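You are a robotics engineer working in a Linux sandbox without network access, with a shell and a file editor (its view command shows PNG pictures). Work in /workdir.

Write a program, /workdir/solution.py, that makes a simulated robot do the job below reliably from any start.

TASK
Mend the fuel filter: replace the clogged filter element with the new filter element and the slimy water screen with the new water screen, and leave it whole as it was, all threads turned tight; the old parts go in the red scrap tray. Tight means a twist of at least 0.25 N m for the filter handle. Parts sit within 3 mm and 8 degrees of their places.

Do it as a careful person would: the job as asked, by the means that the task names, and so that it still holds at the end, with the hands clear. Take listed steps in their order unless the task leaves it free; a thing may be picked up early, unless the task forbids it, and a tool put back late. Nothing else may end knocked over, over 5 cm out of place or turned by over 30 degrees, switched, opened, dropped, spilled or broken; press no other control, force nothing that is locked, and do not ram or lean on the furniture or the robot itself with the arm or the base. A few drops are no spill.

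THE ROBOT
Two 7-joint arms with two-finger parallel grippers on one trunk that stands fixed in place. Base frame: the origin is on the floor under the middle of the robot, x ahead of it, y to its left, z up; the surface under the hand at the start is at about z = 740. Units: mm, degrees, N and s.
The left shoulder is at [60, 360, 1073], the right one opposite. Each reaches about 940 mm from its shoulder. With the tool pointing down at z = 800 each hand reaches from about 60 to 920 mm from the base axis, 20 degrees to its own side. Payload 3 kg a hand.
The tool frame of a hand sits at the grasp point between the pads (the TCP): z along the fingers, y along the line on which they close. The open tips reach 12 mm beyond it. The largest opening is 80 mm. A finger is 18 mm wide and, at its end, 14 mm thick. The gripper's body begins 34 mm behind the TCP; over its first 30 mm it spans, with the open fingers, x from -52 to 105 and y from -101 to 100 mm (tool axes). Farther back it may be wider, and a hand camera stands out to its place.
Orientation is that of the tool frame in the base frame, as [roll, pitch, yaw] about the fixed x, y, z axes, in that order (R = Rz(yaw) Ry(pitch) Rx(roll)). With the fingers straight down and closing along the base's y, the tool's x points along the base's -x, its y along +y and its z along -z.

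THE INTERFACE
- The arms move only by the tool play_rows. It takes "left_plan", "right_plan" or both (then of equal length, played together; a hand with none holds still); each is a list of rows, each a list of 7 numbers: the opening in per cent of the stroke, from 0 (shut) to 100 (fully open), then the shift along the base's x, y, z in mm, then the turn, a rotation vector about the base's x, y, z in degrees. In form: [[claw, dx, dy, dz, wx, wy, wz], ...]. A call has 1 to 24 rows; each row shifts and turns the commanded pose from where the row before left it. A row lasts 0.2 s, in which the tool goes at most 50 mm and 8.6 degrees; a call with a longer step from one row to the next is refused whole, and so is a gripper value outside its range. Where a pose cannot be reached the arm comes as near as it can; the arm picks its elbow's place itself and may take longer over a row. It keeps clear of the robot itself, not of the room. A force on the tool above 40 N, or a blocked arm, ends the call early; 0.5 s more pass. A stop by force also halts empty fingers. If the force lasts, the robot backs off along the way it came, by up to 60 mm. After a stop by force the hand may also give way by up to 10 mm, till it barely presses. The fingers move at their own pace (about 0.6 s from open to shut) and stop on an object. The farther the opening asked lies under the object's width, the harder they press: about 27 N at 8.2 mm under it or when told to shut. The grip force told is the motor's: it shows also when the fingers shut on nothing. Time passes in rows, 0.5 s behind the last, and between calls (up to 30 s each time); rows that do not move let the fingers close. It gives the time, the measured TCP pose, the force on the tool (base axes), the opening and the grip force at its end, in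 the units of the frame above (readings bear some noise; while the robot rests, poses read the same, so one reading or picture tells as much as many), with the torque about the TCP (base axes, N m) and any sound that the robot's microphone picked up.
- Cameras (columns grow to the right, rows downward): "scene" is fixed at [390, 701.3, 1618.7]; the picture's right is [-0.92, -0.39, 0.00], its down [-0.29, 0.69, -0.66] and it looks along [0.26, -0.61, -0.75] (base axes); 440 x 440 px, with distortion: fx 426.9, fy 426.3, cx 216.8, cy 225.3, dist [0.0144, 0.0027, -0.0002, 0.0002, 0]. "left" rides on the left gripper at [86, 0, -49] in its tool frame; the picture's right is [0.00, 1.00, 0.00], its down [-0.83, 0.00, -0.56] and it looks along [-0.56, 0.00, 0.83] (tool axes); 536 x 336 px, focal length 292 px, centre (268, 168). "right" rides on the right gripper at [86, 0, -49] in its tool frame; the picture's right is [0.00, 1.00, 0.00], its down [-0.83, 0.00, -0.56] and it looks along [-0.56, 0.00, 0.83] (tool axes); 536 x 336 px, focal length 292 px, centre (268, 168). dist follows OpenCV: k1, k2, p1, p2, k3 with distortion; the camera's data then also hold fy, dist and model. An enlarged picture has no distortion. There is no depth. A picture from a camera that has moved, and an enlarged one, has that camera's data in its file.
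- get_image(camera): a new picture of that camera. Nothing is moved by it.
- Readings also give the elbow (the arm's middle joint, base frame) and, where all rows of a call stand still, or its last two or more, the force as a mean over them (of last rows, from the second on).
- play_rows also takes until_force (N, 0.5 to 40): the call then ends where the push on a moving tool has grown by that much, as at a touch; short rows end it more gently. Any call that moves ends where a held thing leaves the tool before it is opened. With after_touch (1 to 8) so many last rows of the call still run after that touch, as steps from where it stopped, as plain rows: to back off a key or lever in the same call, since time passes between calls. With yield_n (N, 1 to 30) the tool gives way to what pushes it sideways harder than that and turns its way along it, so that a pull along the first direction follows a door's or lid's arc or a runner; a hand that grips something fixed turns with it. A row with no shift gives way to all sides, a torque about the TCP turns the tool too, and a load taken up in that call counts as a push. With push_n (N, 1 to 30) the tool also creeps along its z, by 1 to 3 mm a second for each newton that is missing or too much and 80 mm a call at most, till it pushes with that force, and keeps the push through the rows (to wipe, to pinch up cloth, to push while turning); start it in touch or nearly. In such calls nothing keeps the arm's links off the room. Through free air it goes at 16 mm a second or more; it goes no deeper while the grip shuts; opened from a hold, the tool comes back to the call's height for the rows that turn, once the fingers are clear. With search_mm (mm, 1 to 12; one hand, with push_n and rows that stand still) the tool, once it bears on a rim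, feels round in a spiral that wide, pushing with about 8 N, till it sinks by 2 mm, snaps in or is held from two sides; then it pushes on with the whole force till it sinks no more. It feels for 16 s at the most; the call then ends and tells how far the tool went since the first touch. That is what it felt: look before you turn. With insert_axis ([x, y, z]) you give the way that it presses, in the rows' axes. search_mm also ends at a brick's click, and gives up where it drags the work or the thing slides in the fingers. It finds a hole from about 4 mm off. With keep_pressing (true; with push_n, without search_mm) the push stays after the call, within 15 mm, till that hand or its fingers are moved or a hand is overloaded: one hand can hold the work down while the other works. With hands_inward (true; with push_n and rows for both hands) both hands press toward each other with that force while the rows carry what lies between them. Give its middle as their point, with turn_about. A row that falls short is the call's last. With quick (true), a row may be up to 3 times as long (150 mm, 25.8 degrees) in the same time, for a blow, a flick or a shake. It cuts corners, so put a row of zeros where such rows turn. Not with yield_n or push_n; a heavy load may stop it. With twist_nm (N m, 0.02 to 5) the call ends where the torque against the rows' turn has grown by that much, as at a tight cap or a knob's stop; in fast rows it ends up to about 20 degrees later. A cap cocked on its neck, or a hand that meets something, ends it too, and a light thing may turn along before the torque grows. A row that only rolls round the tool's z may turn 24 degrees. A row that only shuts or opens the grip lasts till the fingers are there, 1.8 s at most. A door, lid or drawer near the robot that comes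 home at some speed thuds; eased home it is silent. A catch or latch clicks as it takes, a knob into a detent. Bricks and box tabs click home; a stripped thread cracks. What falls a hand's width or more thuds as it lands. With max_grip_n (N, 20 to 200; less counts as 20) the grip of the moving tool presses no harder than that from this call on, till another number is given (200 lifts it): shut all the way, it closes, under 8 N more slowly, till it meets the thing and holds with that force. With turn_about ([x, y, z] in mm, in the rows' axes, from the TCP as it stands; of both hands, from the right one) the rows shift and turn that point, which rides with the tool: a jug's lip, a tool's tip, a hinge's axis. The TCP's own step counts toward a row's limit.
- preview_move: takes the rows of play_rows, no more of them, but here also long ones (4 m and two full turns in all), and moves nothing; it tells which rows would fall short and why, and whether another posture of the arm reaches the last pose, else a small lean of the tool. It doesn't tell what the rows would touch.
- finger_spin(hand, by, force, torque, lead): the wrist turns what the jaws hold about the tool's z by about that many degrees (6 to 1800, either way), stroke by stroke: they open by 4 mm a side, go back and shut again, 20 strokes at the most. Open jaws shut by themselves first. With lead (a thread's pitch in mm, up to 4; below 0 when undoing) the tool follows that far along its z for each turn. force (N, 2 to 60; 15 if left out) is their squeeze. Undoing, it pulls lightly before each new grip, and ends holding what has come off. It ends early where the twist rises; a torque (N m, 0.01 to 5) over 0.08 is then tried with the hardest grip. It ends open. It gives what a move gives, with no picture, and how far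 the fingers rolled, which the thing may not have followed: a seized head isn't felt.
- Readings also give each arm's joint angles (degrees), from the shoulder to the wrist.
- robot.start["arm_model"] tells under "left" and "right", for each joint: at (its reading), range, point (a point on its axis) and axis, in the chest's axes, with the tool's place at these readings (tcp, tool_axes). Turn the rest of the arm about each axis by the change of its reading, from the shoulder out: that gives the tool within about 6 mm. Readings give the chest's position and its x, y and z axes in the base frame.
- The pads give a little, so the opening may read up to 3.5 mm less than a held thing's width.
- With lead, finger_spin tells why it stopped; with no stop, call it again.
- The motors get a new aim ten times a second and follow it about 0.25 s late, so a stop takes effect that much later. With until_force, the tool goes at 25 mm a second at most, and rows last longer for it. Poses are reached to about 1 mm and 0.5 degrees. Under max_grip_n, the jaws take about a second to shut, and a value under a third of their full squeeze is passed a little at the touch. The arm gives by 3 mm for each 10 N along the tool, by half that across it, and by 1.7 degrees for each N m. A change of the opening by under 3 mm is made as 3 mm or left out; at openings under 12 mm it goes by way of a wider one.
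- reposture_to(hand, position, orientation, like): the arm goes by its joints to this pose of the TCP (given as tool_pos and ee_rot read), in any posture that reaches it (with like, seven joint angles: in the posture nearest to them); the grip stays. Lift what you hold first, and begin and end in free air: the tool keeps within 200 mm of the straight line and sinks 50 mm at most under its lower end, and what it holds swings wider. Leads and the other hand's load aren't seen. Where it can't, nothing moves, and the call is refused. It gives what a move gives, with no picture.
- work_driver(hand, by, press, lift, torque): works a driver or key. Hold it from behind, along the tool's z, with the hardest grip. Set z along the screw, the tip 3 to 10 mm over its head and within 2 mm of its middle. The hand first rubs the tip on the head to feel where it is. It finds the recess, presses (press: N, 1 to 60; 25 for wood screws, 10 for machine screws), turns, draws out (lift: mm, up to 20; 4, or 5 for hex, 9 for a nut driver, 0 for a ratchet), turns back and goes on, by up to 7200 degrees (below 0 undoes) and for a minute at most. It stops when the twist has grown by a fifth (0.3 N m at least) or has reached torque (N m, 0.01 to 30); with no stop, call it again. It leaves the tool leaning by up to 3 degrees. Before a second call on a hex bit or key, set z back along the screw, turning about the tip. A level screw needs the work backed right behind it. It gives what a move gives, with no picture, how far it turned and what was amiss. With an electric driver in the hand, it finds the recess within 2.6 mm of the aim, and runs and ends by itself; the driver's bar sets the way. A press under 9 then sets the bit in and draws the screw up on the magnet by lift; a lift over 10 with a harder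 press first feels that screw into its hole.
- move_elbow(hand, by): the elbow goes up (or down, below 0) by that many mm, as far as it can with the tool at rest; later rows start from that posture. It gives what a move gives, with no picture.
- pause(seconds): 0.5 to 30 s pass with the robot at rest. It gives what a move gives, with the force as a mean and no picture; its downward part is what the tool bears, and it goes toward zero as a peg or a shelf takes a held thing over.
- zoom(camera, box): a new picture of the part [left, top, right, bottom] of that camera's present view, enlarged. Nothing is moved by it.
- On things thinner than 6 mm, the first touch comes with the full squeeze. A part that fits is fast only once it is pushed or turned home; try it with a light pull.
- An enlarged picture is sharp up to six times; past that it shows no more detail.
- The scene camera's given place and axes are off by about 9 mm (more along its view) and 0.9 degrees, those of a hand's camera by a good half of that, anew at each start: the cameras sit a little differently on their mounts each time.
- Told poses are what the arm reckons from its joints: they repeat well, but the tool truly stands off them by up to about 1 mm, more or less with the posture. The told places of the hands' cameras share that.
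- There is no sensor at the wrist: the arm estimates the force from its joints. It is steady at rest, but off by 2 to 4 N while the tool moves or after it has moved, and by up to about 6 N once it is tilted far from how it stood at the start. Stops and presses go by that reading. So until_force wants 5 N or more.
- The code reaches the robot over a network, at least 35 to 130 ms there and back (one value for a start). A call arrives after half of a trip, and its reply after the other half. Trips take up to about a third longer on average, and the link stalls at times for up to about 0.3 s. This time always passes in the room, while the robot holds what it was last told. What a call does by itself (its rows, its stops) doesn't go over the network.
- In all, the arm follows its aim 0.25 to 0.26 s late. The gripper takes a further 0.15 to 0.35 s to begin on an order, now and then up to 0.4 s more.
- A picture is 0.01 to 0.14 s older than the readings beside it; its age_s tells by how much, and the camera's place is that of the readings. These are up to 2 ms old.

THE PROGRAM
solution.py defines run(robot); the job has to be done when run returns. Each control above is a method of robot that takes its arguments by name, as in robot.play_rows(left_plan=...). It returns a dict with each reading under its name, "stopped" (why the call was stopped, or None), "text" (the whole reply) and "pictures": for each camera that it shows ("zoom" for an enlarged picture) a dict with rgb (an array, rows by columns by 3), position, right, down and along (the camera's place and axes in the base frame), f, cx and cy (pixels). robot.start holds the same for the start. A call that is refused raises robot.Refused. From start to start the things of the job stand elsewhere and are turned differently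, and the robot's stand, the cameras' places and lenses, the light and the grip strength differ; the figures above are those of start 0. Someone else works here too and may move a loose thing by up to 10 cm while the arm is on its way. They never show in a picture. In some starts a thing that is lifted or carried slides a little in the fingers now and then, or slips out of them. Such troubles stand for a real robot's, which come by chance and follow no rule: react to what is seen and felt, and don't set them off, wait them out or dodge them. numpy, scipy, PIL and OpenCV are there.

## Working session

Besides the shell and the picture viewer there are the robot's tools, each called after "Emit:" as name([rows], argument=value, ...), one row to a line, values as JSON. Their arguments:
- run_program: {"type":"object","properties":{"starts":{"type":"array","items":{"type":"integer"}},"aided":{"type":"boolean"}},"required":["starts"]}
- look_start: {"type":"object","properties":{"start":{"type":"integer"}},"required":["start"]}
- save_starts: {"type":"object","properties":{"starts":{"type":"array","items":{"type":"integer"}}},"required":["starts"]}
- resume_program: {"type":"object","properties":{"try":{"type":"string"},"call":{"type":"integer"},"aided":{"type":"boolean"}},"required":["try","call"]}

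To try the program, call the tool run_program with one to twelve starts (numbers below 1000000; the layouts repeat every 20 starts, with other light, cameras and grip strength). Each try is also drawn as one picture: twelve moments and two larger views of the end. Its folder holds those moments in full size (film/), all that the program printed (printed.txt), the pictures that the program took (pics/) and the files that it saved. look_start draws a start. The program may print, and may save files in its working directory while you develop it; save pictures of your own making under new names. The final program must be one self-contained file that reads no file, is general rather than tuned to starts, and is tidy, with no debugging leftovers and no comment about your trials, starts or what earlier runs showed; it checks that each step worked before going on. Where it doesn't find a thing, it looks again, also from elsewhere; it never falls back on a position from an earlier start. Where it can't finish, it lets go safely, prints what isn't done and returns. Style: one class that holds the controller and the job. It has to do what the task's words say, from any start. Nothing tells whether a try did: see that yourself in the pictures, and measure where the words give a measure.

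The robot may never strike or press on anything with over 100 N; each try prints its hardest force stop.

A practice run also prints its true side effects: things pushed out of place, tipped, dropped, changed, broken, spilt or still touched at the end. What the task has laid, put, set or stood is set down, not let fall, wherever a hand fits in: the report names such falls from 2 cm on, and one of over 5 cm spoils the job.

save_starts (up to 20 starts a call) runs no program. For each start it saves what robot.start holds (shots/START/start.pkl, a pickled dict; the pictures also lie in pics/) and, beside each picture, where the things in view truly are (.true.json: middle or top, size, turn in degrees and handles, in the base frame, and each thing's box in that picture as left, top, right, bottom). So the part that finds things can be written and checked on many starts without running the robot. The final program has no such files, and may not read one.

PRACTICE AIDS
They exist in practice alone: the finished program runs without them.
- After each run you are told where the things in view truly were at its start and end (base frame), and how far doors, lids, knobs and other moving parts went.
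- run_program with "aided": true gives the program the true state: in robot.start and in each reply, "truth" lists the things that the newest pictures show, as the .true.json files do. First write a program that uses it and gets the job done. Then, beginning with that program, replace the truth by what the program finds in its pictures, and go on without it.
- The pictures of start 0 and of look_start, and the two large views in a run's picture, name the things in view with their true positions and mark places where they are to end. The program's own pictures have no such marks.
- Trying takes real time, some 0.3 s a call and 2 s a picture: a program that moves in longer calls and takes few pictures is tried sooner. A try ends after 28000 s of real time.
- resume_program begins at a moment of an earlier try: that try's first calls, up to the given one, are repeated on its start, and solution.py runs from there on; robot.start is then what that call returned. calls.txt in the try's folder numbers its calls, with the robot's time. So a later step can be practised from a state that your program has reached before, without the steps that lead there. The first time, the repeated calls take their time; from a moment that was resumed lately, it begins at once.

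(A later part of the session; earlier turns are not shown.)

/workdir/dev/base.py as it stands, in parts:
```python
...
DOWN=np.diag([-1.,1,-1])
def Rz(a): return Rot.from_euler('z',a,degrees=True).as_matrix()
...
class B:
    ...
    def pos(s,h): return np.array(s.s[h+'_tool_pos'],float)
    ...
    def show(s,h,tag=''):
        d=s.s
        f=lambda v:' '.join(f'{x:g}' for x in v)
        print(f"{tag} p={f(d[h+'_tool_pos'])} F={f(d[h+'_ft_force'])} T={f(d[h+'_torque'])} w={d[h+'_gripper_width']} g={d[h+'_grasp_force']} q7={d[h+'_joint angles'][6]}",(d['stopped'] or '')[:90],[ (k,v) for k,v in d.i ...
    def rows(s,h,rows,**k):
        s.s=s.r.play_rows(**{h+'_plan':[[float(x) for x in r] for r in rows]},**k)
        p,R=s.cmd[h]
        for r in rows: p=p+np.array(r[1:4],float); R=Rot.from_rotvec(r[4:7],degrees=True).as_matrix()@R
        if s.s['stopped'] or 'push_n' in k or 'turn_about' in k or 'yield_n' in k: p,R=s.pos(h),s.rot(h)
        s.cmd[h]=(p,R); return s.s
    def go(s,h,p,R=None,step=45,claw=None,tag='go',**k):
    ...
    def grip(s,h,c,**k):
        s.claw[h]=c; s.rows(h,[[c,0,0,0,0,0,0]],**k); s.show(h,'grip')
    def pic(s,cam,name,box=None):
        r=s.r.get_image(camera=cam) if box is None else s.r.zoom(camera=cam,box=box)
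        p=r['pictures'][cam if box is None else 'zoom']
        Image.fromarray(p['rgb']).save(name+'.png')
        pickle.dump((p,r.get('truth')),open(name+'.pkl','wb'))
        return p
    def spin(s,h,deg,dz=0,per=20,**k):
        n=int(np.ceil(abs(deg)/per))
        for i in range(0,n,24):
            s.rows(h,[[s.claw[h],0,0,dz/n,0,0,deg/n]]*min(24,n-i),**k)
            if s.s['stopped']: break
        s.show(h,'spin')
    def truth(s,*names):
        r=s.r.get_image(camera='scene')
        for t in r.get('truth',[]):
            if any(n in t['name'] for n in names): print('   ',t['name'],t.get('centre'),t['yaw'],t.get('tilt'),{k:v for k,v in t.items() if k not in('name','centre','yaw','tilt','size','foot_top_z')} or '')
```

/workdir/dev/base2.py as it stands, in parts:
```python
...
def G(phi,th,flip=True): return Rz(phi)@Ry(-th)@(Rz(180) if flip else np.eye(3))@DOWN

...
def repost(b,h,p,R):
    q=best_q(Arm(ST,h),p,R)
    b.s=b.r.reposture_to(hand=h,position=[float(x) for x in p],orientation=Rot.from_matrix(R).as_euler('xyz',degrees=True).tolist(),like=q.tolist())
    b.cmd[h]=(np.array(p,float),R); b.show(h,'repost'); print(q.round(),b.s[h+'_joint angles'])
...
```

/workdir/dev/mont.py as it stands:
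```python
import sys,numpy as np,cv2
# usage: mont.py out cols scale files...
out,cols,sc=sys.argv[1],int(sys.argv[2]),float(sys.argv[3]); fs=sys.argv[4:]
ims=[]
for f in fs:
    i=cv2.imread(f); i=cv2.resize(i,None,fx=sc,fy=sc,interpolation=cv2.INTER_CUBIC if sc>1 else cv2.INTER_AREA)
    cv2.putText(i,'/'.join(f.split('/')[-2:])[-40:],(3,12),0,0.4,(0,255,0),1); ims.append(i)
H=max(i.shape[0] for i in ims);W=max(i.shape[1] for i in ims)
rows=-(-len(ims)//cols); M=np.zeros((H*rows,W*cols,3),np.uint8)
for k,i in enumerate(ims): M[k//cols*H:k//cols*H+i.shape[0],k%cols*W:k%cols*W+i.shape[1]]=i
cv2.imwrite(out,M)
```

Emit:
run_program(starts=[5,4,6,7,12,25], aided=true)

```text
start 5: the program ran to its end; ended at 119 s after 81 calls; force stops 4, the hardest at 40 N; side effects: none; picture: runs/010_start5/film.png
truly, at the start (base frame, mm): new water screen middle [702.0, -311.0, 752.0], turned -159.0 degrees; new filter element middle [659.0, -102.0, 768.0], turned 130.0 degrees; spring plate middle [640.0, 10.0, 871.0], turned -90.0 degrees; filter cover middle [640.0, 10.0, 841.0], turned -90.0 degrees; filter handle middle [640.0, 10.0, 915.0], turned -90.0 degrees; clogged filter element middle [640.0, 10.0, 834.0], turned -90.0 degrees; slimy water screen middle [640.0, 10.0, 794.0], turned -90.0 degrees; red scrap tray top [592.0, 292.0, 744.0], turned -77.0 degrees; scrap tray middle [592.0, 292.0, 757.0], turned -77.0 degrees
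truly, at the end (base frame, mm): new water screen middle [706.0, -311.0, 752.0], turned -158.0 degrees; new filter element middle [659.0, -102.0, 768.0], turned 130.0 degrees; spring plate middle [640.0, 10.0, 871.0], turned -90.0 degrees; filter cover middle [640.0, 10.0, 841.0], turned -90.0 degrees; filter handle middle [640.0, 10.0, 915.0], turned -89.0 degrees; clogged filter element middle [640.0, 10.0, 834.0], turned -90.0 degrees; slimy water screen middle [640.0, 10.0, 794.0], turned -90.0 degrees; red scrap tray top [592.0, 292.0, 744.0], turned -77.0 degrees; scrap tray middle [592.0, 292.0, 757.0], turned -77.0 degrees
0:LOST lift at [  0.  -0. 219.] None -> ([0.0, 0.0, 0.0], 0) | 1:ok | 2:LOST lift at [ -0.  -0. 220.] None -> ([0.0, 0.0, 0.0], 0) | 3:ok | 4:LOST lift at [  0.  -0. 219.] None -> ([0.0, 0.0, 0.0], 0) | 5:ok g=27.6 | 6:LOST lift at [ -1.   0. 219.] None -> ([0.0, 0.0, 0.0], 0) g=0.1 | 7:ok

start 4: the program ran to its end; ended at 158 s after 97 calls; force stops 0; side effects: none; picture: runs/010_start4/film.png
truly, at the start (base frame, mm): new water screen middle [621.0, -314.0, 752.0], turned 37.0 degrees; new filter element middle [515.0, -148.0, 768.0], turned -96.0 degrees; spring plate middle [640.0, -40.0, 871.0], turned -90.0 degrees; filter cover middle [640.0, -40.0, 841.0], turned -90.0 degrees; filter handle middle [640.0, -40.0, 915.0], turned -90.0 degrees; clogged filter element middle [640.0, -40.0, 834.0], turned -90.0 degrees; slimy water screen middle [640.0, -40.0, 794.0], turned -90.0 degrees; red scrap tray top [498.0, 139.0, 744.0], turned -58.0 degrees; scrap tray middle [498.0, 139.0, 757.0], turned -58.0 degrees
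truly, at the end (base frame, mm): new water screen middle [622.0, -315.0, 752.0], turned 37.0 degrees; new filter element middle [516.0, -146.0, 768.0], turned -96.0 degrees; spring plate middle [640.0, -40.0, 871.0], turned -90.0 degrees; filter cover middle [640.0, -40.0, 841.0], turned -90.0 degrees; filter handle middle [640.0, -40.0, 915.0], turned -90.0 degrees; clogged filter element middle [640.0, -40.0, 834.0], turned -90.0 degrees; slimy water screen middle [640.0, -40.0, 794.0], turned -90.0 degrees; red scrap tray top [498.0, 139.0, 744.0], turned -58.0 degrees
0:ok | 1:ok | 2:ok | 3:ok | 4:ok | 5:ok g=40.0 | 6:ok g=40.5 | 7:ok

start 6: the program ran to its end; ended at 103 s after 64 calls; force stops 0; side effects: none; picture: runs/010_start6/film.png
truly, at the start (base frame, mm): new water screen middle [779.0, -92.0, 752.0], turned -156.0 degrees; new filter element middle [585.0, -183.0, 768.0], turned -110.0 degrees; spring plate middle [640.0, -40.0, 871.0], turned -90.0 degrees; filter cover middle [640.0, -40.0, 841.0], turned -90.0 degrees; filter handle middle [640.0, -40.0, 915.0], turned -90.0 degrees; clogged filter element middle [640.0, -40.0, 834.0], turned -90.0 degrees; slimy water screen middle [640.0, -40.0, 794.0], turned -90.0 degrees; red scrap tray top [627.0, 237.0, 744.0], turned -63.0 degrees; scrap tray middle [627.0, 237.0, 757.0], turned -63.0 degrees
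truly, at the end (base frame, mm): new water screen middle [784.0, -91.0, 752.0], turned -157.0 degrees; new filter element middle [584.0, -184.0, 768.0], turned -110.0 degrees; spring plate middle [640.0, -40.0, 871.0], turned -90.0 degrees; filter cover middle [640.0, -40.0, 841.0], turned -90.0 degrees; filter handle middle [640.0, -40.0, 915.0], turned -90.0 degrees; clogged filter element middle [640.0, -40.0, 834.0], turned -90.0 degrees; slimy water screen middle [640.0, -40.0, 794.0], turned -90.0 degrees; red scrap tray top [627.0, 237.0, 744.0], turned -63.0 degrees
0:ok | 1:slid [2.0, -1.0, -10.0] tilt 0 | 2:ok | 4:ok | 6:ok g=31.4

start 7: the program ran to its end; ended at 171 s after 97 calls; force stops 0; side effects: none; picture: runs/010_start7/film.png
truly, at the start (base frame, mm): new water screen middle [652.0, -261.0, 752.0], turned -8.0 degrees; new filter element middle [557.0, -209.0, 768.0], turned 67.0 degrees; spring plate middle [640.0, -90.0, 871.0], turned -90.0 degrees; filter cover middle [640.0, -90.0, 841.0], turned -90.0 degrees; filter handle middle [640.0, -90.0, 915.0], turned -90.0 degrees; clogged filter element middle [640.0, -90.0, 834.0], turned -90.0 degrees; slimy water screen middle [640.0, -90.0, 794.0], turned -90.0 degrees; red scrap tray top [597.0, 114.0, 744.0], turned -62.0 degrees; scrap tray middle [597.0, 114.0, 757.0], turned -62.0 degrees
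truly, at the end (base frame, mm): new water screen middle [652.0, -262.0, 752.0], turned -8.0 degrees; new filter element middle [557.0, -210.0, 768.0], turned 66.0 degrees; spring plate middle [640.0, -90.0, 871.0], turned -90.0 degrees; filter cover middle [640.0, -90.0, 841.0], turned -90.0 degrees; filter handle middle [640.0, -90.0, 915.0], turned -90.0 degrees; clogged filter element middle [640.0, -90.0, 834.0], turned -90.0 degrees; slimy water screen middle [640.0, -90.0, 794.0], turned -90.0 degrees; red scrap tray top [597.0, 114.0, 744.0], turned -62.0 degrees
0:ok | 1:ok | 2:ok | 3:ok | 4:ok | 5:ok g=29.5 | 6:ok g=28.9 | 7:ok

start 12: the program ran to its end; ended at 158 s after 97 calls; force stops 0; side effects: none; picture: runs/010_start12/film.png
truly, at the start (base frame, mm): new water screen middle [534.0, -140.0, 752.0], turned 157.0 degrees; new filter element middle [605.0, -266.0, 768.0], turned -144.0 degrees; spring plate middle [640.0, 10.0, 871.0], turned -90.0 degrees; filter cover middle [640.0, 10.0, 841.0], turned -90.0 degrees; filter handle middle [640.0, 10.0, 915.0], turned -90.0 degrees; clogged filter element middle [640.0, 10.0, 834.0], turned -90.0 degrees; slimy water screen middle [640.0, 10.0, 794.0], turned -90.0 degrees; red scrap tray top [585.0, 297.0, 744.0], turned -112.0 degrees; scrap tray middle [585.0, 297.0, 757.0], turned -112.0 degrees
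truly, at the end (base frame, mm): new water screen middle [530.0, -137.0, 752.0], turned 157.0 degrees; new filter element middle [602.0, -266.0, 768.0], turned -144.0 degrees; spring plate middle [640.0, 10.0, 871.0], turned -90.0 degrees; filter cover middle [640.0, 10.0, 841.0], turned -90.0 degrees; filter handle middle [640.0, 10.0, 915.0], turned -90.0 degrees; clogged filter element middle [640.0, 10.0, 834.0], turned -90.0 degrees; slimy water screen middle [640.0, 10.0, 794.0], turned -90.0 degrees; red scrap tray top [585.0, 297.0, 744.0], turned -112.0 degrees; scrap tray middle [585.0, 297.0, 757.0], turned -112.0 degrees
0:ok | 1:ok | 2:ok | 3:ok | 4:ok | 5:ok g=38.4 | 6:ok g=43.7 | 7:ok

start 25: the program ran to its end; ended at 46 s after 44 calls; force stops 4, the hardest at 40 N; side effects: none; picture: runs/010_start25/film.png
truly, at the start (base frame, mm): new water screen middle [703.0, -311.0, 752.0], turned -159.0 degrees; new filter element middle [659.0, -102.0, 768.0], turned 130.0 degrees; spring plate middle [640.0, 10.0, 871.0], turned -90.0 degrees; filter cover middle [640.0, 10.0, 841.0], turned -90.0 degrees; filter handle middle [640.0, 10.0, 915.0], turned -90.0 degrees; clogged filter element middle [640.0, 10.0, 834.0], turned -90.0 degrees; slimy water screen middle [640.0, 10.0, 794.0], turned -90.0 degrees; red scrap tray top [591.0, 292.0, 744.0], turned -77.0 degrees; scrap tray middle [591.0, 292.0, 757.0], turned -77.0 degrees
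truly, at the end (base frame, mm): new water screen middle [595.0, -329.0, 752.0], turned -3.0 degrees; new filter element middle [659.0, -102.0, 768.0], turned 130.0 degrees; spring plate middle [640.0, 10.0, 871.0], turned -90.0 degrees; filter cover middle [640.0, 10.0, 841.0], turned -90.0 degrees; filter handle middle [640.0, 10.0, 915.0], turned -88.0 degrees; clogged filter element middle [640.0, 10.0, 834.0], turned -90.0 degrees; slimy water screen middle [640.0, 10.0, 794.0], turned -90.0 degrees; red scrap tray top [591.0, 292.0, 744.0], turned -77.0 degrees; scrap tray middle [591.0, 292.0, 757.0], turned -77.0 degrees
0:LOST lift at [  0.  -0. 219.] None -> ([0.0, 0.0, 0.0], 0) | 1:LOST lift at [  0.  -1. 218.] stopped in row 11 (right hand): the held thing lef -> ([-108.0, -18.0, 0.0], 180) | 2:LOST lift at [ -0.  -0. 219.] None -> ([0.0, 0.0, 0.0], 0) | 4:LOST lift at [ -0.  -0. 219.] None -> ([0.0, 0.0, 0.0], 0) | 6:LOST lift at [ -0.  -0. 219.] None -> ([0.0, 0.0, 0.0], 0) g=0.1
```

```bash
cd /workdir; cat >> dev/base2.py <<'E'
up=np.array([0,0,1.])
def C(w): return max(0,(w-9)/.8)
def put(b,h,xy,z,claw=100):
    b.go(h,[*xy,b.cmd[h][0][2]]); b.go(h,[*xy,z+10]); b.go(h,[*xy,z-12],step=2,until_force=6,tag='put'); b.grip(h,claw); b.go(h,[*xy,1000])
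E
cat dev/base.py dev/base2.py > solution.py; cat >> solution.py <<'E'
def run(robot):
    b=B(robot); h='right'; show=b.show; b.show=lambda h,t='':show(h,t) if t in('put','grip!','x') else None
    F=np.array([640,-90,0.])
    b.go('left',[400,450,1120])
    b.go(h,F+up*980,Rz(90)@DOWN); b.go(h,F+up*919)
    b.grip(h,0); b.spin(h,160,.7)
    for i in range(9):
        b.grip(h,100); b.spin(h,-180); b.grip(h,0); b.spin(h,180,.75)
    b.go(h,F+up*980); b.go(h,F+up*980,Rz(90)@DOWN); b.truth('handle')
    put(b,h,[480,-90],758)
    b.go(h,F+up*1000,DOWN,claw=60); b.go(h,F+up*905); b.go(h,F+up*890,step=1,until_force=6,tag='x'); b.go(h,b.pos(h)+up*2)
    b.grip(h,C(32)); b.go(h,F+up*1040,tag='x'); put(b,h,[470,-330],857)
    b.go(h,F+up*1000,DOWN,claw=60); b.go(h,F+up*890); b.go(h,F+up*875,step=1,until_force=6,tag='x'); b.go(h,b.pos(h)+up*1.5)
    b.grip(h,C(25)); b.go(h,F+up*960,tag='x'); put(b,h,[450,-10],760,60)
    b.go(h,[450,-400,1100],claw=100)
    h='left'; back=np.array([-.5,.866,0]); side=np.array([.866,.5,0])
    repost(b,h,F+up*1050+back*100,G(-60,50))
    b.go(h,F+up*852+back*70); b.go(h,F+up*852,step=10); b.grip(h,C(55)); b.go(h,F+up*975,tag='x')
    put(b,h,np.array([597,114])-45*np.array([.47,-.88]),790)
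    b.go(h,F+up*900+back*100,G(-60,70)); b.go(h,F+up*808+back*60); b.go(h,F+up*808,step=10); b.go(h,F+up*795,step=1,until_force=6,tag='x'); b.go(h,b.pos(h)+up*1.5)
    b.grip(h,C(53)); b.go(h,F+up*945,tag='x'); b.truth('slimy')
    for off in (0*back,2*back,-2*back,2*side,-2*side,3.5*side,3.5*back,-3.5*back):
        print('off',off.round(1))
        b.go(h,F+up*943+off,G(-60,70)); b.truth('slimy')
        b.go(h,F+up*895+off,step=3,until_force=10,tag='x')
        b.go(h,np.r_[b.cmd[h][0][:2],943],step=10)
        if b.s[h+'_gripper_width']<48: return
E
```

```text
(no output)
```

Emit:
run_program(starts=[7], aided=true)

```text
start 7: the program ran to its end; ended at 204 s after 122 calls; force stops 0; side effects: fs screen old is still touched; picture: runs/011_start7/film.png
truly, at the start (base frame, mm): new water screen middle [652.0, -261.0, 752.0], turned -8.0 degrees; new filter element middle [557.0, -209.0, 768.0], turned 67.0 degrees; spring plate middle [640.0, -90.0, 871.0], turned -90.0 degrees; filter cover middle [640.0, -90.0, 841.0], turned -90.0 degrees; filter handle middle [640.0, -90.0, 915.0], turned -90.0 degrees; clogged filter element middle [640.0, -90.0, 834.0], turned -90.0 degrees; slimy water screen middle [640.0, -90.0, 794.0], turned -90.0 degrees; red scrap tray top [597.0, 114.0, 744.0], turned -62.0 degrees; scrap tray middle [597.0, 114.0, 757.0], turned -62.0 degrees
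truly, at the end (base frame, mm): new water screen middle [652.0, -261.0, 752.0], turned -8.0 degrees; new filter element middle [557.0, -209.0, 768.0], turned 67.0 degrees; spring plate middle [450.0, -9.0, 749.0], turned -90.0 degrees; filter cover middle [471.0, -331.0, 799.0], turned -90.0 degrees; filter handle middle [481.0, -90.0, 754.0], turned 90.0 degrees; clogged filter element middle [577.0, 153.0, 772.0], turned -90.0 degrees; slimy water screen middle [644.0, -92.0, 935.0], turned -90.0 degrees; red scrap tray top [597.0, 114.0, 744.0], turned -62.0 degrees; scrap tray middle [597.0, 114.0, 757.0], turned -62.0 degrees; leaflet middle [890.0, 184.0, 873.0], turned -106.0 degrees
12 -0.24 -0.13 w=48.1 g=0.0 q7=32.5 stopped in row 12 (right hand): the force on the tool changed by as much as was asked; the 
x p=639.9 -90.6 960.5 F=-0.9 -0.8 -0.8 T=-0.02 -0.08 -0.13 w=24.7 g=28.6 q7=30.6  
put p=450.1 -10.5 759.9 F=-0.9 -0.7 1.8 T=-0.07 -0.13 -0.09 w=24.7 g=27.9 q7=57.1 stopped in row 7 (right hand): the force on the tool changed by as much as was asked; the  
[ 34.   7.   3. 123.  82.  18.  82.] [30.8, 7.4, 5.5, 122.7, 82.1, 17.7, 82.3]
x p=639.8 -90.5 974.4 F=2.1 -0.5 -2.4 T=-0.18 -0.25 -0.21 w=55.1 g=29.0 q7=79.0  
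put p=576.5 153 789.9 F=1.8 0.5 1.4 T=0.13 -0.1 -0.14 w=55.1 g=29.5 q7=27.3 stopped in row 8 (left hand): the force on the tool changed by as much as was asked; the c 
x p=639.3 -90.2 801 F=3 0.5 0.2 T=-0.3 -0.31 -0.44 w=80.1 g=0.1 q7=19.5 stopped in row 11 (left hand): the force on the tool changed by as much as was asked; the  
x p=640 -89.3 944.5 F=3.1 0.7 -1.4 T=-0.2 -0.21 -0.23 w=52.5 g=27.4 q7=30.6  
    slimy water screen [640.0, -89.0, 936.0] -90.0 0 
off [-0.  0.  0.]
    slimy water screen [640.0, -89.0, 935.0] -90.0 0 
x p=640.5 -89.9 894.9 F=2.4 1.6 -0.2 T=-0.06 -0.33 -0.34 w=52.5 g=27.5 q7=25.7  
off [-1.   1.7  0. ]
    slimy water screen [640.0, -88.0, 935.0] -90.0 0 
x p=639.3 -89 894.6 F=3.2 -3.1 -0.7 T=-0.19 -0.42 -0.16 w=52.5 g=28.1 q7=26.0  
off [ 1.  -1.7 -0. ]
    slimy water screen [641.0, -91.0, 935.0] -90.0 0 
x p=641.1 -91.1 917.3 F=2.6 1 -0.2 T=-0.32 -0.24 -0.42 w=52.5 g=27.4 q7=28.1 stopped in row 10 (left hand): the force on the tool changed by as much as was asked; the  
off [1.7 1.  0. ]
    slimy water screen [642.0, -90.0, 935.0] -90.0 0 
x p=640.6 -89.5 895.3 F=0 -0.7 -0.3 T=-0.3 -0.32 -0.28 w=52.5 g=27.7 q7=26.0  
off [-1.7 -1.  -0. ]
    slimy water screen [639.0, -91.0, 935.0] -91.0 0 
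x p=639 -90.5 895.5 F=6.2 0.7 0 T=-0.23 -0.39 -0.28 w=52.5 g=27.4 q7=25.7  
off [3.  1.8 0. ]
    slimy water screen [644.0, -88.0, 935.0] -91.0 0 
x p=641.7 -89.1 931.3 F=-0.4 0.3 -1.8 T=-0.2 -0.3 -0.25 w=52.5 g=27.9 q7=29.6 stopped in row 6 (left hand): the force on the tool changed by as much as was asked; the c 
off [-1.8  3.   0. ]
    slimy water screen [640.0, -87.0, 936.0] -90.0 0 
x p=639.3 -89.2 897 F=4 -5.1 2.3 T=-0.06 -0.32 -0.1 w=52.5 g=27.6 q7=24.8  
off [ 1.8 -3.  -0. ]
    slimy water screen [643.0, -92.0, 936.0] -90.0 0 
x p=642.1 -91.5 933 F=1.2 3.2 0.1 T=-0.29 -0.38 -0.37 w=52.5 g=28.2 q7=28.4 stopped in row 7 (left hand): the force on the tool changed by as much as was asked; the c
```

```bash
cd /workdir; ls runs/010_start25/pics | head -30 | tr '\n' ' '
```

```text
000_left.json 000_left.png 000_right.json 000_right.png 000_scene.json 000_scene.png 002_right.json 002_right.png 008_right.json 008_right.png 012_right.json 012_right.png 018_right.json 018_right.png 021_right.json 021_right.png 027_right.json 027_right.png 031_right.json 031_right.png 032_right.json 032_right.png 038_right.json 038_right.png 041_right.json 041_right.png 042_right.json 042_right.png 048_right.json 048_right.png 
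```

```bash
cd /workdir; cat dev/base.py dev/base2.py > solution.py; cat >> solution.py <<'E'
def run(robot):
    b=B(robot); h='left'; show=b.show; b.show=lambda h,t='':show(h,t) if t in('put','x') else None
    b.claw[h]=C(53); F=np.array([640,-90,0.]); back=np.array([-.5,.866,0]); side=np.array([.866,.5,0])
    b.go(h,F+up*943+4*side,G(-60,70)); b.go(h,F+up*925+4*side,step=3,until_force=6,tag='x')
    b.rows(h,[[b.claw[h]]+[0]*6]*3,push_n=8,search_mm=7,insert_axis=[0,0,-1]); show(h,'search'); print(b.s['stopped']); b.truth('slimy')
    b.go(h,np.r_[b.cmd[h][0][:2],870],step=5,until_force=12,tag='x'); b.truth('slimy')
    p=b.cmd[h][0]
    for th in (62,54,62,70):
        b.go(h,p,G(-60,th),tag='x'); b.truth('slimy')
    b.go(h,np.r_[b.cmd[h][0][:2],790],step=5,until_force=12,tag='x'); b.truth('slimy')
    b.grip(h,100); b.go(h,b.pos(h)+back*80+up*10); b.go(h,[450,350,1100])
    h='right'
    b.go(h,[471,-331,1000],DOWN,claw=60); b.go(h,[471,-331,857]); b.grip(h,C(32)); b.go(h,[471,-331,1040]); b.go(h,F+up*1040); b.pic(h,'cov')
    b.go(h,F+up*930,step=10,until_force=8,tag='x');b.go(h,F+up*890,step=3,until_force=10,tag='x'); b.truth('cover'); b.grip(h,60); b.go(h,F+up*1000)
    b.go(h,[481,-90,1000],Rz(270)@DOWN@np.eye(3) if 0 else Rz(90)@DOWN); b.go(h,[481,-90,758]); b.grip(h,0); b.go(h,[481,-90,960]); b.go(h,F+up*960)
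    b.spin(h,160); b.pic(h,'han')
    b.go(h,F+up*940); b.go(h,F+up*915,step=2,until_force=6,tag='x'); b.truth('handle')
    b.spin(h,-180,-.75,per=12,twist_nm=.5); show(h,'s'); b.truth('handle')
    for i in range(12):
        b.grip(h,100); b.spin(h,180); b.grip(h,0); b.spin(h,-180,-.75,per=12,twist_nm=.5); show(h,'s'); b.truth('handle')
        if b.s['stopped']: print(b.s['text'][:300]); break
    for i in range(10):
        b.spin(h,-3,per=3); show(h,'t'); b.truth('handle')
        if 'crack' in b.s['text']: print(b.s['text']); break
    b.grip(h,100); b.go(h,F+up*1000)
E
```

```text
(no output)
```

Emit:
resume_program(try="runs/011_start7", call=122, aided=true)

```text
start 7: the program ran to its end; ended at 286 s after 69 calls; force stops 1, the hardest at 40 N; side effects: none; picture: runs/012_start7/film.png
truly, at the start (base frame, mm): new water screen middle [652.0, -261.0, 752.0], turned -8.0 degrees; new filter element middle [557.0, -209.0, 768.0], turned 67.0 degrees; spring plate middle [640.0, -90.0, 871.0], turned -90.0 degrees; filter cover middle [640.0, -90.0, 841.0], turned -90.0 degrees; filter handle middle [640.0, -90.0, 915.0], turned -90.0 degrees; clogged filter element middle [640.0, -90.0, 834.0], turned -90.0 degrees; slimy water screen middle [640.0, -90.0, 794.0], turned -90.0 degrees; red scrap tray top [597.0, 114.0, 744.0], turned -62.0 degrees; scrap tray middle [597.0, 114.0, 757.0], turned -62.0 degrees
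truly, at the end (base frame, mm): new water screen middle [652.0, -261.0, 752.0], turned -8.0 degrees; new filter element middle [557.0, -209.0, 768.0], turned 67.0 degrees; spring plate middle [450.0, -9.0, 749.0], turned -90.0 degrees; filter cover middle [639.0, -90.0, 841.0], turned -90.0 degrees; filter handle middle [728.0, 26.0, 751.0], turned -64.0 degrees; clogged filter element middle [577.0, 154.0, 772.0], turned -90.0 degrees; slimy water screen middle [640.0, -90.0, 794.0], turned -93.0 degrees; red scrap tray top [597.0, 116.0, 744.0], turned -61.0 degrees; scrap tray middle [597.0, 116.0, 757.0], turned -61.0 degrees; leaflet middle [892.0, 184.0, 873.0], turned -106.0 degrees
 slimy water screen [640.0, -90.0, 794.0] -93.0 0 
x p=639.9 -90.4 930.4 F=-1.6 0.9 -0.9 T=-0.12 -0.23 -0.06 w=31.5 g=27.4 q7=28.6  
x p=640.3 -89.6 899.4 F=-1.8 -0.6 -1.1 T=-0.01 -0.21 -0.13 w=31.5 g=28.5 q7=29.2 stopped in row 14 (right hand): the force on the tool changed by as much as was asked; the 
    filter cover [640.0, -89.0, 841.0] -90.0 0 
x p=639.9 -90.5 918.3 F=-1.2 -0.3 -0.1 T=-0.1 -0.13 -0.07 w=10.1 g=31.4 q7=-206.8 stopped in row 13 (right hand): the force on the tool changed by as much as was asked; the 
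    filter handle [634.0, -109.0, 916.0] -110.0 4 
s p=640.2 -90.1 918.2 F=-2.3 0.2 4.3 T=0.07 -0.1 -0.1 w=10.1 g=32.2 q7=-40.4  
    filter handle [647.0, -71.0, 916.0] 70.0 4 
s p=639.9 -90.2 916.1 F=-0.9 1 0 T=-0.12 0 -0.07 w=9.6 g=31.9 q7=-105.0 stopped in row 11 (right hand): the force on the tool passed its limit at 40 N (the readin 
    filter handle [728.0, 26.0, 751.0] -64.0 92 
t: 275.1
left_tool_pos: [450.2, 349.3, 1099.6]
left_ee_rot: [179.9, -70.1, -60.0]
left_ft_force: [2.9, 0.7, -1.0]
left_torque: [-0.09, -0.45, -0.23]
left_gripper_width: 79.6
left_grasp_force: 0.0
left_joint angles: [-6.5, -32.6, -15.6, 159.2, 72.6, 65.3, 57.3]
left_elbow: [-45.0, 370.1, 1381.7]
righ
t p=640 -90.3 916.1 F=-1.8 0.9 -0.1 T=-0.11 -0.12 0.09 w=9.4 g=32.2 q7=-102.4  
    filter handle [728.0, 26.0, 751.0] -64.0 92 
t p=640 -90.3 916.1 F=-0.4 0.2 0.4 T=-0.18 0.05 0.17 w=9.4 g=32.1 q7=-100.0  
    filter handle [728.0, 26.0, 751.0] -64.0 92 
t p=639.9 -90.3 916.1 F=-0.5 -0.9 -0.5 T=-0.06 -0.17 0.14 w=9.4 g=32.3 q7=-97.2  
    filter handle [728.0, 26.0, 751.0] -64.0 92 
t p=639.9 -90.3 916.1 F=-1.9 0.6 -0.7 T=0.05 -0.36 0.02 w=9.6 g=32.1 q7=-94.5  
    filter handle [728.0, 26.0, 751.0] -64.0 92 
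t p=639.9 -90.3 916.1 F=-1.9 1.5 0.6 T=-0.5 0.14 -0.08 w=9.6 g=32.2 q7=-91.5  
    filter handle [728.0, 26.0, 751.0] -64.0 92 
t p=639.9 -90.3 916.2 F=-1.1 0.6 -0.2 T=0.15 -0.24 0.12 w=9.6 g=32.2 q7=-88.6  
    filter handle [728.0, 26.0, 751.0] -64.0 92 
t p=639.9 -90.2 916.2 F=-0.5 0.8 -1 T=-0.1 -0.25 0.19 w=9.6 g=32.3 q7=-86.0  
    filter handle [728.0, 26.0, 751.0] -64.0 92 
t p=639.9 -90.3 916.2 F=-3 -0.1 1.6 T=-0.25 0.09 0.13 w=9.6 g=32.3 q7=-83.1  
    filter handle [728.0, 26.0, 751.0] -64.0 92 
t p=639.9 -90.3 916.2 F=-1.7 0.8 -0.1 T=0.23 -0.47 0.11 w=9.6 g=32.5 q7=-80.3  
    filter handle [728.0, 26.0, 751.0] -64.0 92 
t p=639.9 -90.4 916.2 F=-2 -0.9 0 T=0.13 -0.3 0.19 w=9.4 g=31.3 q7=-77.5  
    filter handle [728.0, 26.0, 751.0] -64.0 92
```

```bash
cd /workdir; cut -c1-150 runs/012_start7/printed.txt | head -44; python3 dev/mont.py dev/m.png 3 1.1 runs/010_start25/pics/021_right.png runs/010_start25/pics/027_right.png runs/010_start25/pics/031_right.png runs/010_start25/pics/038_right.png runs/012_start7/cov.png runs/012_start7/han.png
```

```text
x p=642.3 -89 932.8 F=0.9 0.2 -0.4 T=-0.37 -0.33 -0.31 w=52.5 g=28.3 q7=28.9 stopped in row 6 (left hand): the force on the tool changed by as much as
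search p=639.6 -89.7 852.9 F=1.8 0.5 -0.2 T=-0.02 -0.44 -0.36 w=52.5 g=28.1 q7=18.0  
None
    slimy water screen [640.0, -90.0, 845.0] -90.0 2 
x p=639.5 -89.5 870.1 F=3 0.8 -2.2 T=-0.23 -0.38 -0.52 w=52.5 g=27.8 q7=19.1  
    slimy water screen [640.0, -90.0, 862.0] -90.0 2 
x p=640.2 -90.8 870.3 F=4.3 -1 -1.8 T=-0.48 -0.25 -0.21 w=52.8 g=28.2 q7=30.4  
    slimy water screen [640.0, -90.0, 862.0] -91.0 5 
x p=640.4 -91 870.2 F=4.7 -3.7 -0.4 T=-0.25 -0.3 -0.2 w=52.8 g=27.8 q7=43.8  
    slimy water screen [640.0, -90.0, 862.0] -92.0 5 
x p=639.7 -89.6 870.3 F=2.1 0.3 -1.4 T=-0.33 -0.25 -0.29 w=52.8 g=28.0 q7=30.6  
    slimy water screen [640.0, -90.0, 862.0] -91.0 3 
x p=639.3 -89.2 869.9 F=2.9 -0.3 -1.2 T=-0.14 -0.37 -0.32 w=52.8 g=27.9 q7=22.3  
    slimy water screen [640.0, -90.0, 862.0] -92.0 5 
x p=639.8 -89.2 802.2 F=2.6 0.2 0 T=-0.31 -0.3 -0.3 w=52.5 g=27.4 q7=17.6 stopped in row 16 (left hand): the force on the tool changed by as much as w
    slimy water screen [640.0, -90.0, 794.0] -93.0 0 
x p=639.9 -90.4 930.4 F=-1.6 0.9 -0.9 T=-0.12 -0.23 -0.06 w=31.5 g=27.4 q7=28.6  
x p=640.3 -89.6 899.4 F=-1.8 -0.6 -1.1 T=-0.01 -0.21 -0.13 w=31.5 g=28.5 q7=29.2 stopped in row 14 (right hand): the force on the tool changed by as m
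    filter cover [640.0, -89.0, 841.0] -90.0 0 
x p=639.9 -90.5 918.3 F=-1.2 -0.3 -0.1 T=-0.1 -0.13 -0.07 w=10.1 g=31.4 q7=-206.8 stopped in row 13 (right hand): the force on the tool changed by as 
    filter handle [634.0, -109.0, 916.0] -110.0 4 
s p=640.2 -90.1 918.2 F=-2.3 0.2 4.3 T=0.07 -0.1 -0.1 w=10.1 g=32.2 q7=-40.4  
    filter handle [647.0, -71.0, 916.0] 70.0 4 
s p=639.9 -90.2 916.1 F=-0.9 1 0 T=-0.12 0 -0.07 w=9.6 g=31.9 q7=-105.0 stopped in row 11 (right hand): the force on the tool passed its limit at 40 N
    filter handle [728.0, 26.0, 751.0] -64.0 92 
t: 275.1
left_tool_pos: [450.2, 349.3, 1099.6]
left_ee_rot: [179.9, -70.1, -60.0]
left_ft_force: [2.9, 0.7, -1.0]
left_torque: [-0.09, -0.45, -0.23]
left_gripper_width: 79.6
left_grasp_force: 0.0
left_joint angles: [-6.5, -32.6, -15.6, 159.2, 72.6, 65.3, 57.3]
left_elbow: [-45.0, 370.1, 1381.7]
righ
t p=640 -90.3 916.1 F=-1.8 0.9 -0.1 T=-0.11 -0.12 0.09 w=9.4 g=32.2 q7=-102.4  
    filter handle [728.0, 26.0, 751.0] -64.0 92 
t p=640 -90.3 916.1 F=-0.4 0.2 0.4 T=-0.18 0.05 0.17 w=9.4 g=32.1 q7=-100.0  
    filter handle [728.0, 26.0, 751.0] -64.0 92 
t p=639.9 -90.3 916.1 F=-0.5 -0.9 -0.5 T=-0.06 -0.17 0.14 w=9.4 g=32.3 q7=-97.2  
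    filter handle [728.0, 26.0, 751.0] -64.0 92 
t p=639.9 -90.3 916.1 F=-1.9 0.6 -0.7 T=0.05 -0.36 0.02 w=9.6 g=32.1 q7=-94.5  
    filter handle [728.0, 26.0, 751.0] -64.0 92 
t p=639.9 -90.3 916.1 F=-1.9 1.5 0.6 T=-0.5 0.14 -0.08 w=9.6 g=32.2 q7=-91.5  
```

View /workdir/dev/m.png

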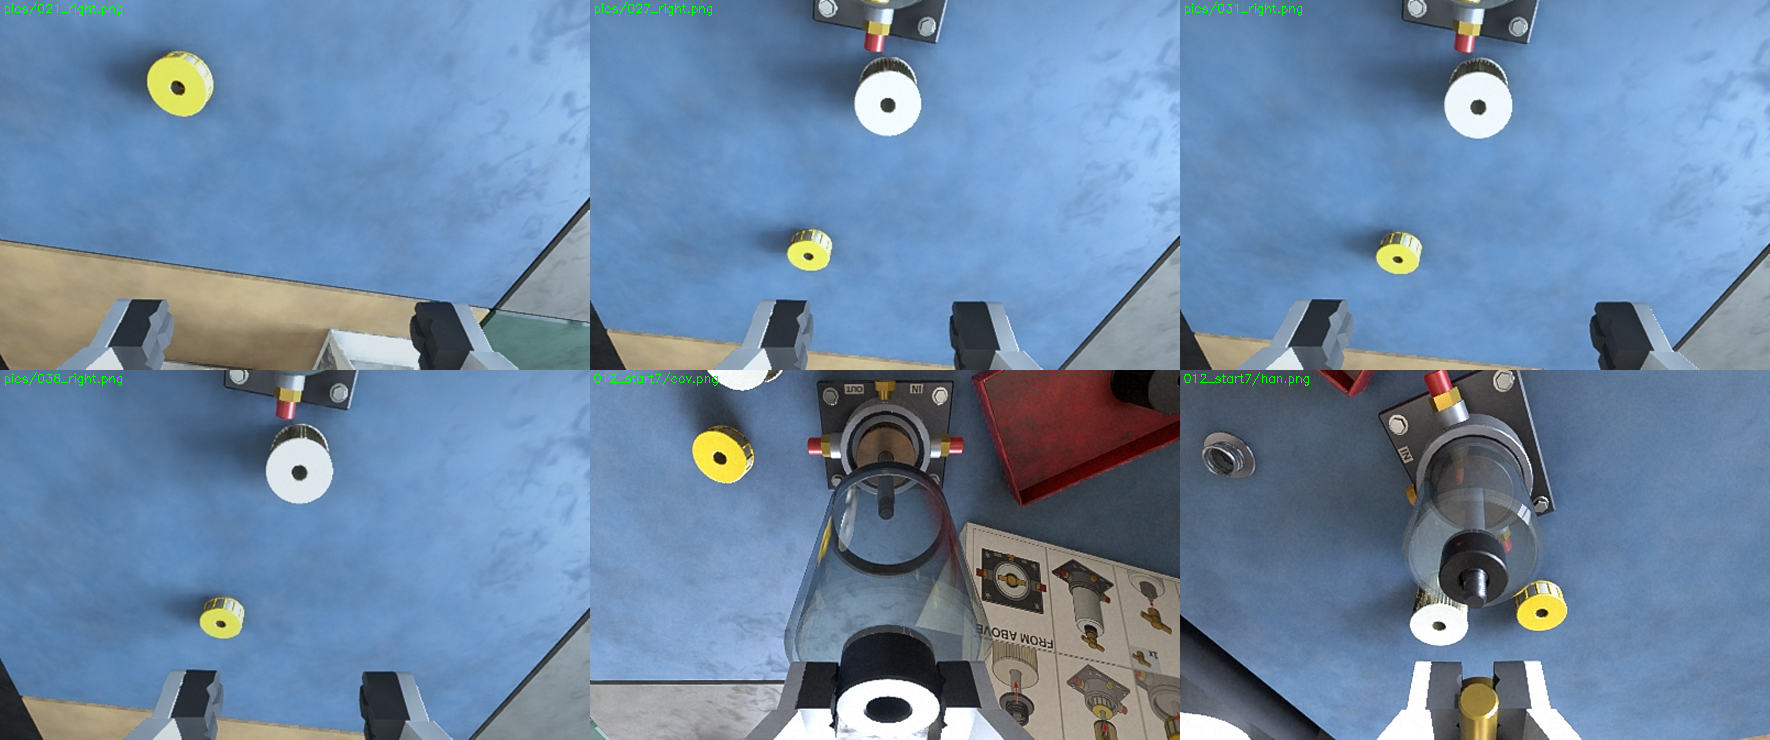

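```bash
cd /workdir; cat > dev/col.py <<'E'
import pickle,numpy as np,cv2
ims=[]
for s in range(20):
    d=pickle.load(open(f'shots/{s}/start.pkl','rb'))
    for c in ('left','right'):
        im=d['pictures'][c]['rgb']; L=np.log(cv2.GaussianBlur(im.astype(np.float32),(0,0),1)+8)
        b=L[...,2]-L[...,0]; g=L[...,1]-(L[...,0]+L[...,2])/2; m=b>.25
        if s<8: print(s,c,round(d['pictures'][c]['f'],1),'b',np.percentile(b[m],[10,50,90]).round(2),'g',np.percentile(g[m],[10,50,90]).round(2),'lum',np.percentile(im[...,1][m],[5,50,95]))
        if (s+(c=='left'))%2==0 and s<16: ims.append(cv2.resize(im[::-1,::-1,::-1],None,fx=.9,fy=.9,interpolation=cv2.INTER_AREA))
cv2.imwrite('dev/m.png',np.vstack([np.hstack(ims[i*4:i*4+4]) for i in range(4)]))
E
python3 dev/col.py
```

```text
0 left 292.5 b [0.3  0.4  0.44] g [-0.01  0.    0.02] lum [ 58.  97. 142.]
0 right 292.5 b [0.28 0.37 0.43] g [-0.02 -0.    0.01] lum [ 66. 122. 155.]
1 left 292.5 b [0.29 0.4  0.46] g [-0.01 -0.    0.01] lum [ 57. 120. 188.]
1 right 292.5 b [0.3  0.4  0.46] g [-0.01 -0.    0.01] lum [ 55. 146. 194.]
2 left 292.5 b [0.29 0.42 0.48] g [0.01 0.02 0.03] lum [ 63. 128. 196.]
2 right 292.5 b [0.34 0.45 0.52] g [0.02 0.04 0.05] lum [ 75. 177. 219.]
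3 left 292.5 b [0.32 0.41 0.48] g [-0.    0.    0.01] lum [ 61. 108. 138.]
3 right 292.5 b [0.31 0.42 0.47] g [-0.02 -0.01  0.  ] lum [ 69. 134. 166.]
4 left 292.5 b [0.27 0.33 0.39] g [-0.01  0.    0.02] lum [ 68.  92. 133.]
4 right 292.5 b [0.29 0.35 0.42] g [-0.02 -0.01  0.  ] lum [ 78. 134. 167.]
5 left 292.5 b [0.35 0.45 0.52] g [0.   0.01 0.02] lum [ 72. 103. 165.]
5 right 292.5 b [0.34 0.46 0.55] g [-0.    0.01  0.02] lum [ 79. 158. 207.]
6 left 292.5 b [0.27 0.35 0.42] g [-0.01  0.    0.02] lum [ 62. 108. 196.]
6 right 292.5 b [0.32 0.42 0.49] g [-0.01 -0.    0.01] lum [ 73. 146. 193.]
7 left 292.5 b [0.28 0.37 0.42] g [-0.01 -0.    0.01] lum [ 55.  92. 124.]
7 right 292.5 b [0.3  0.41 0.48] g [-0.01 -0.    0.01] lum [ 67. 145. 196.]
```

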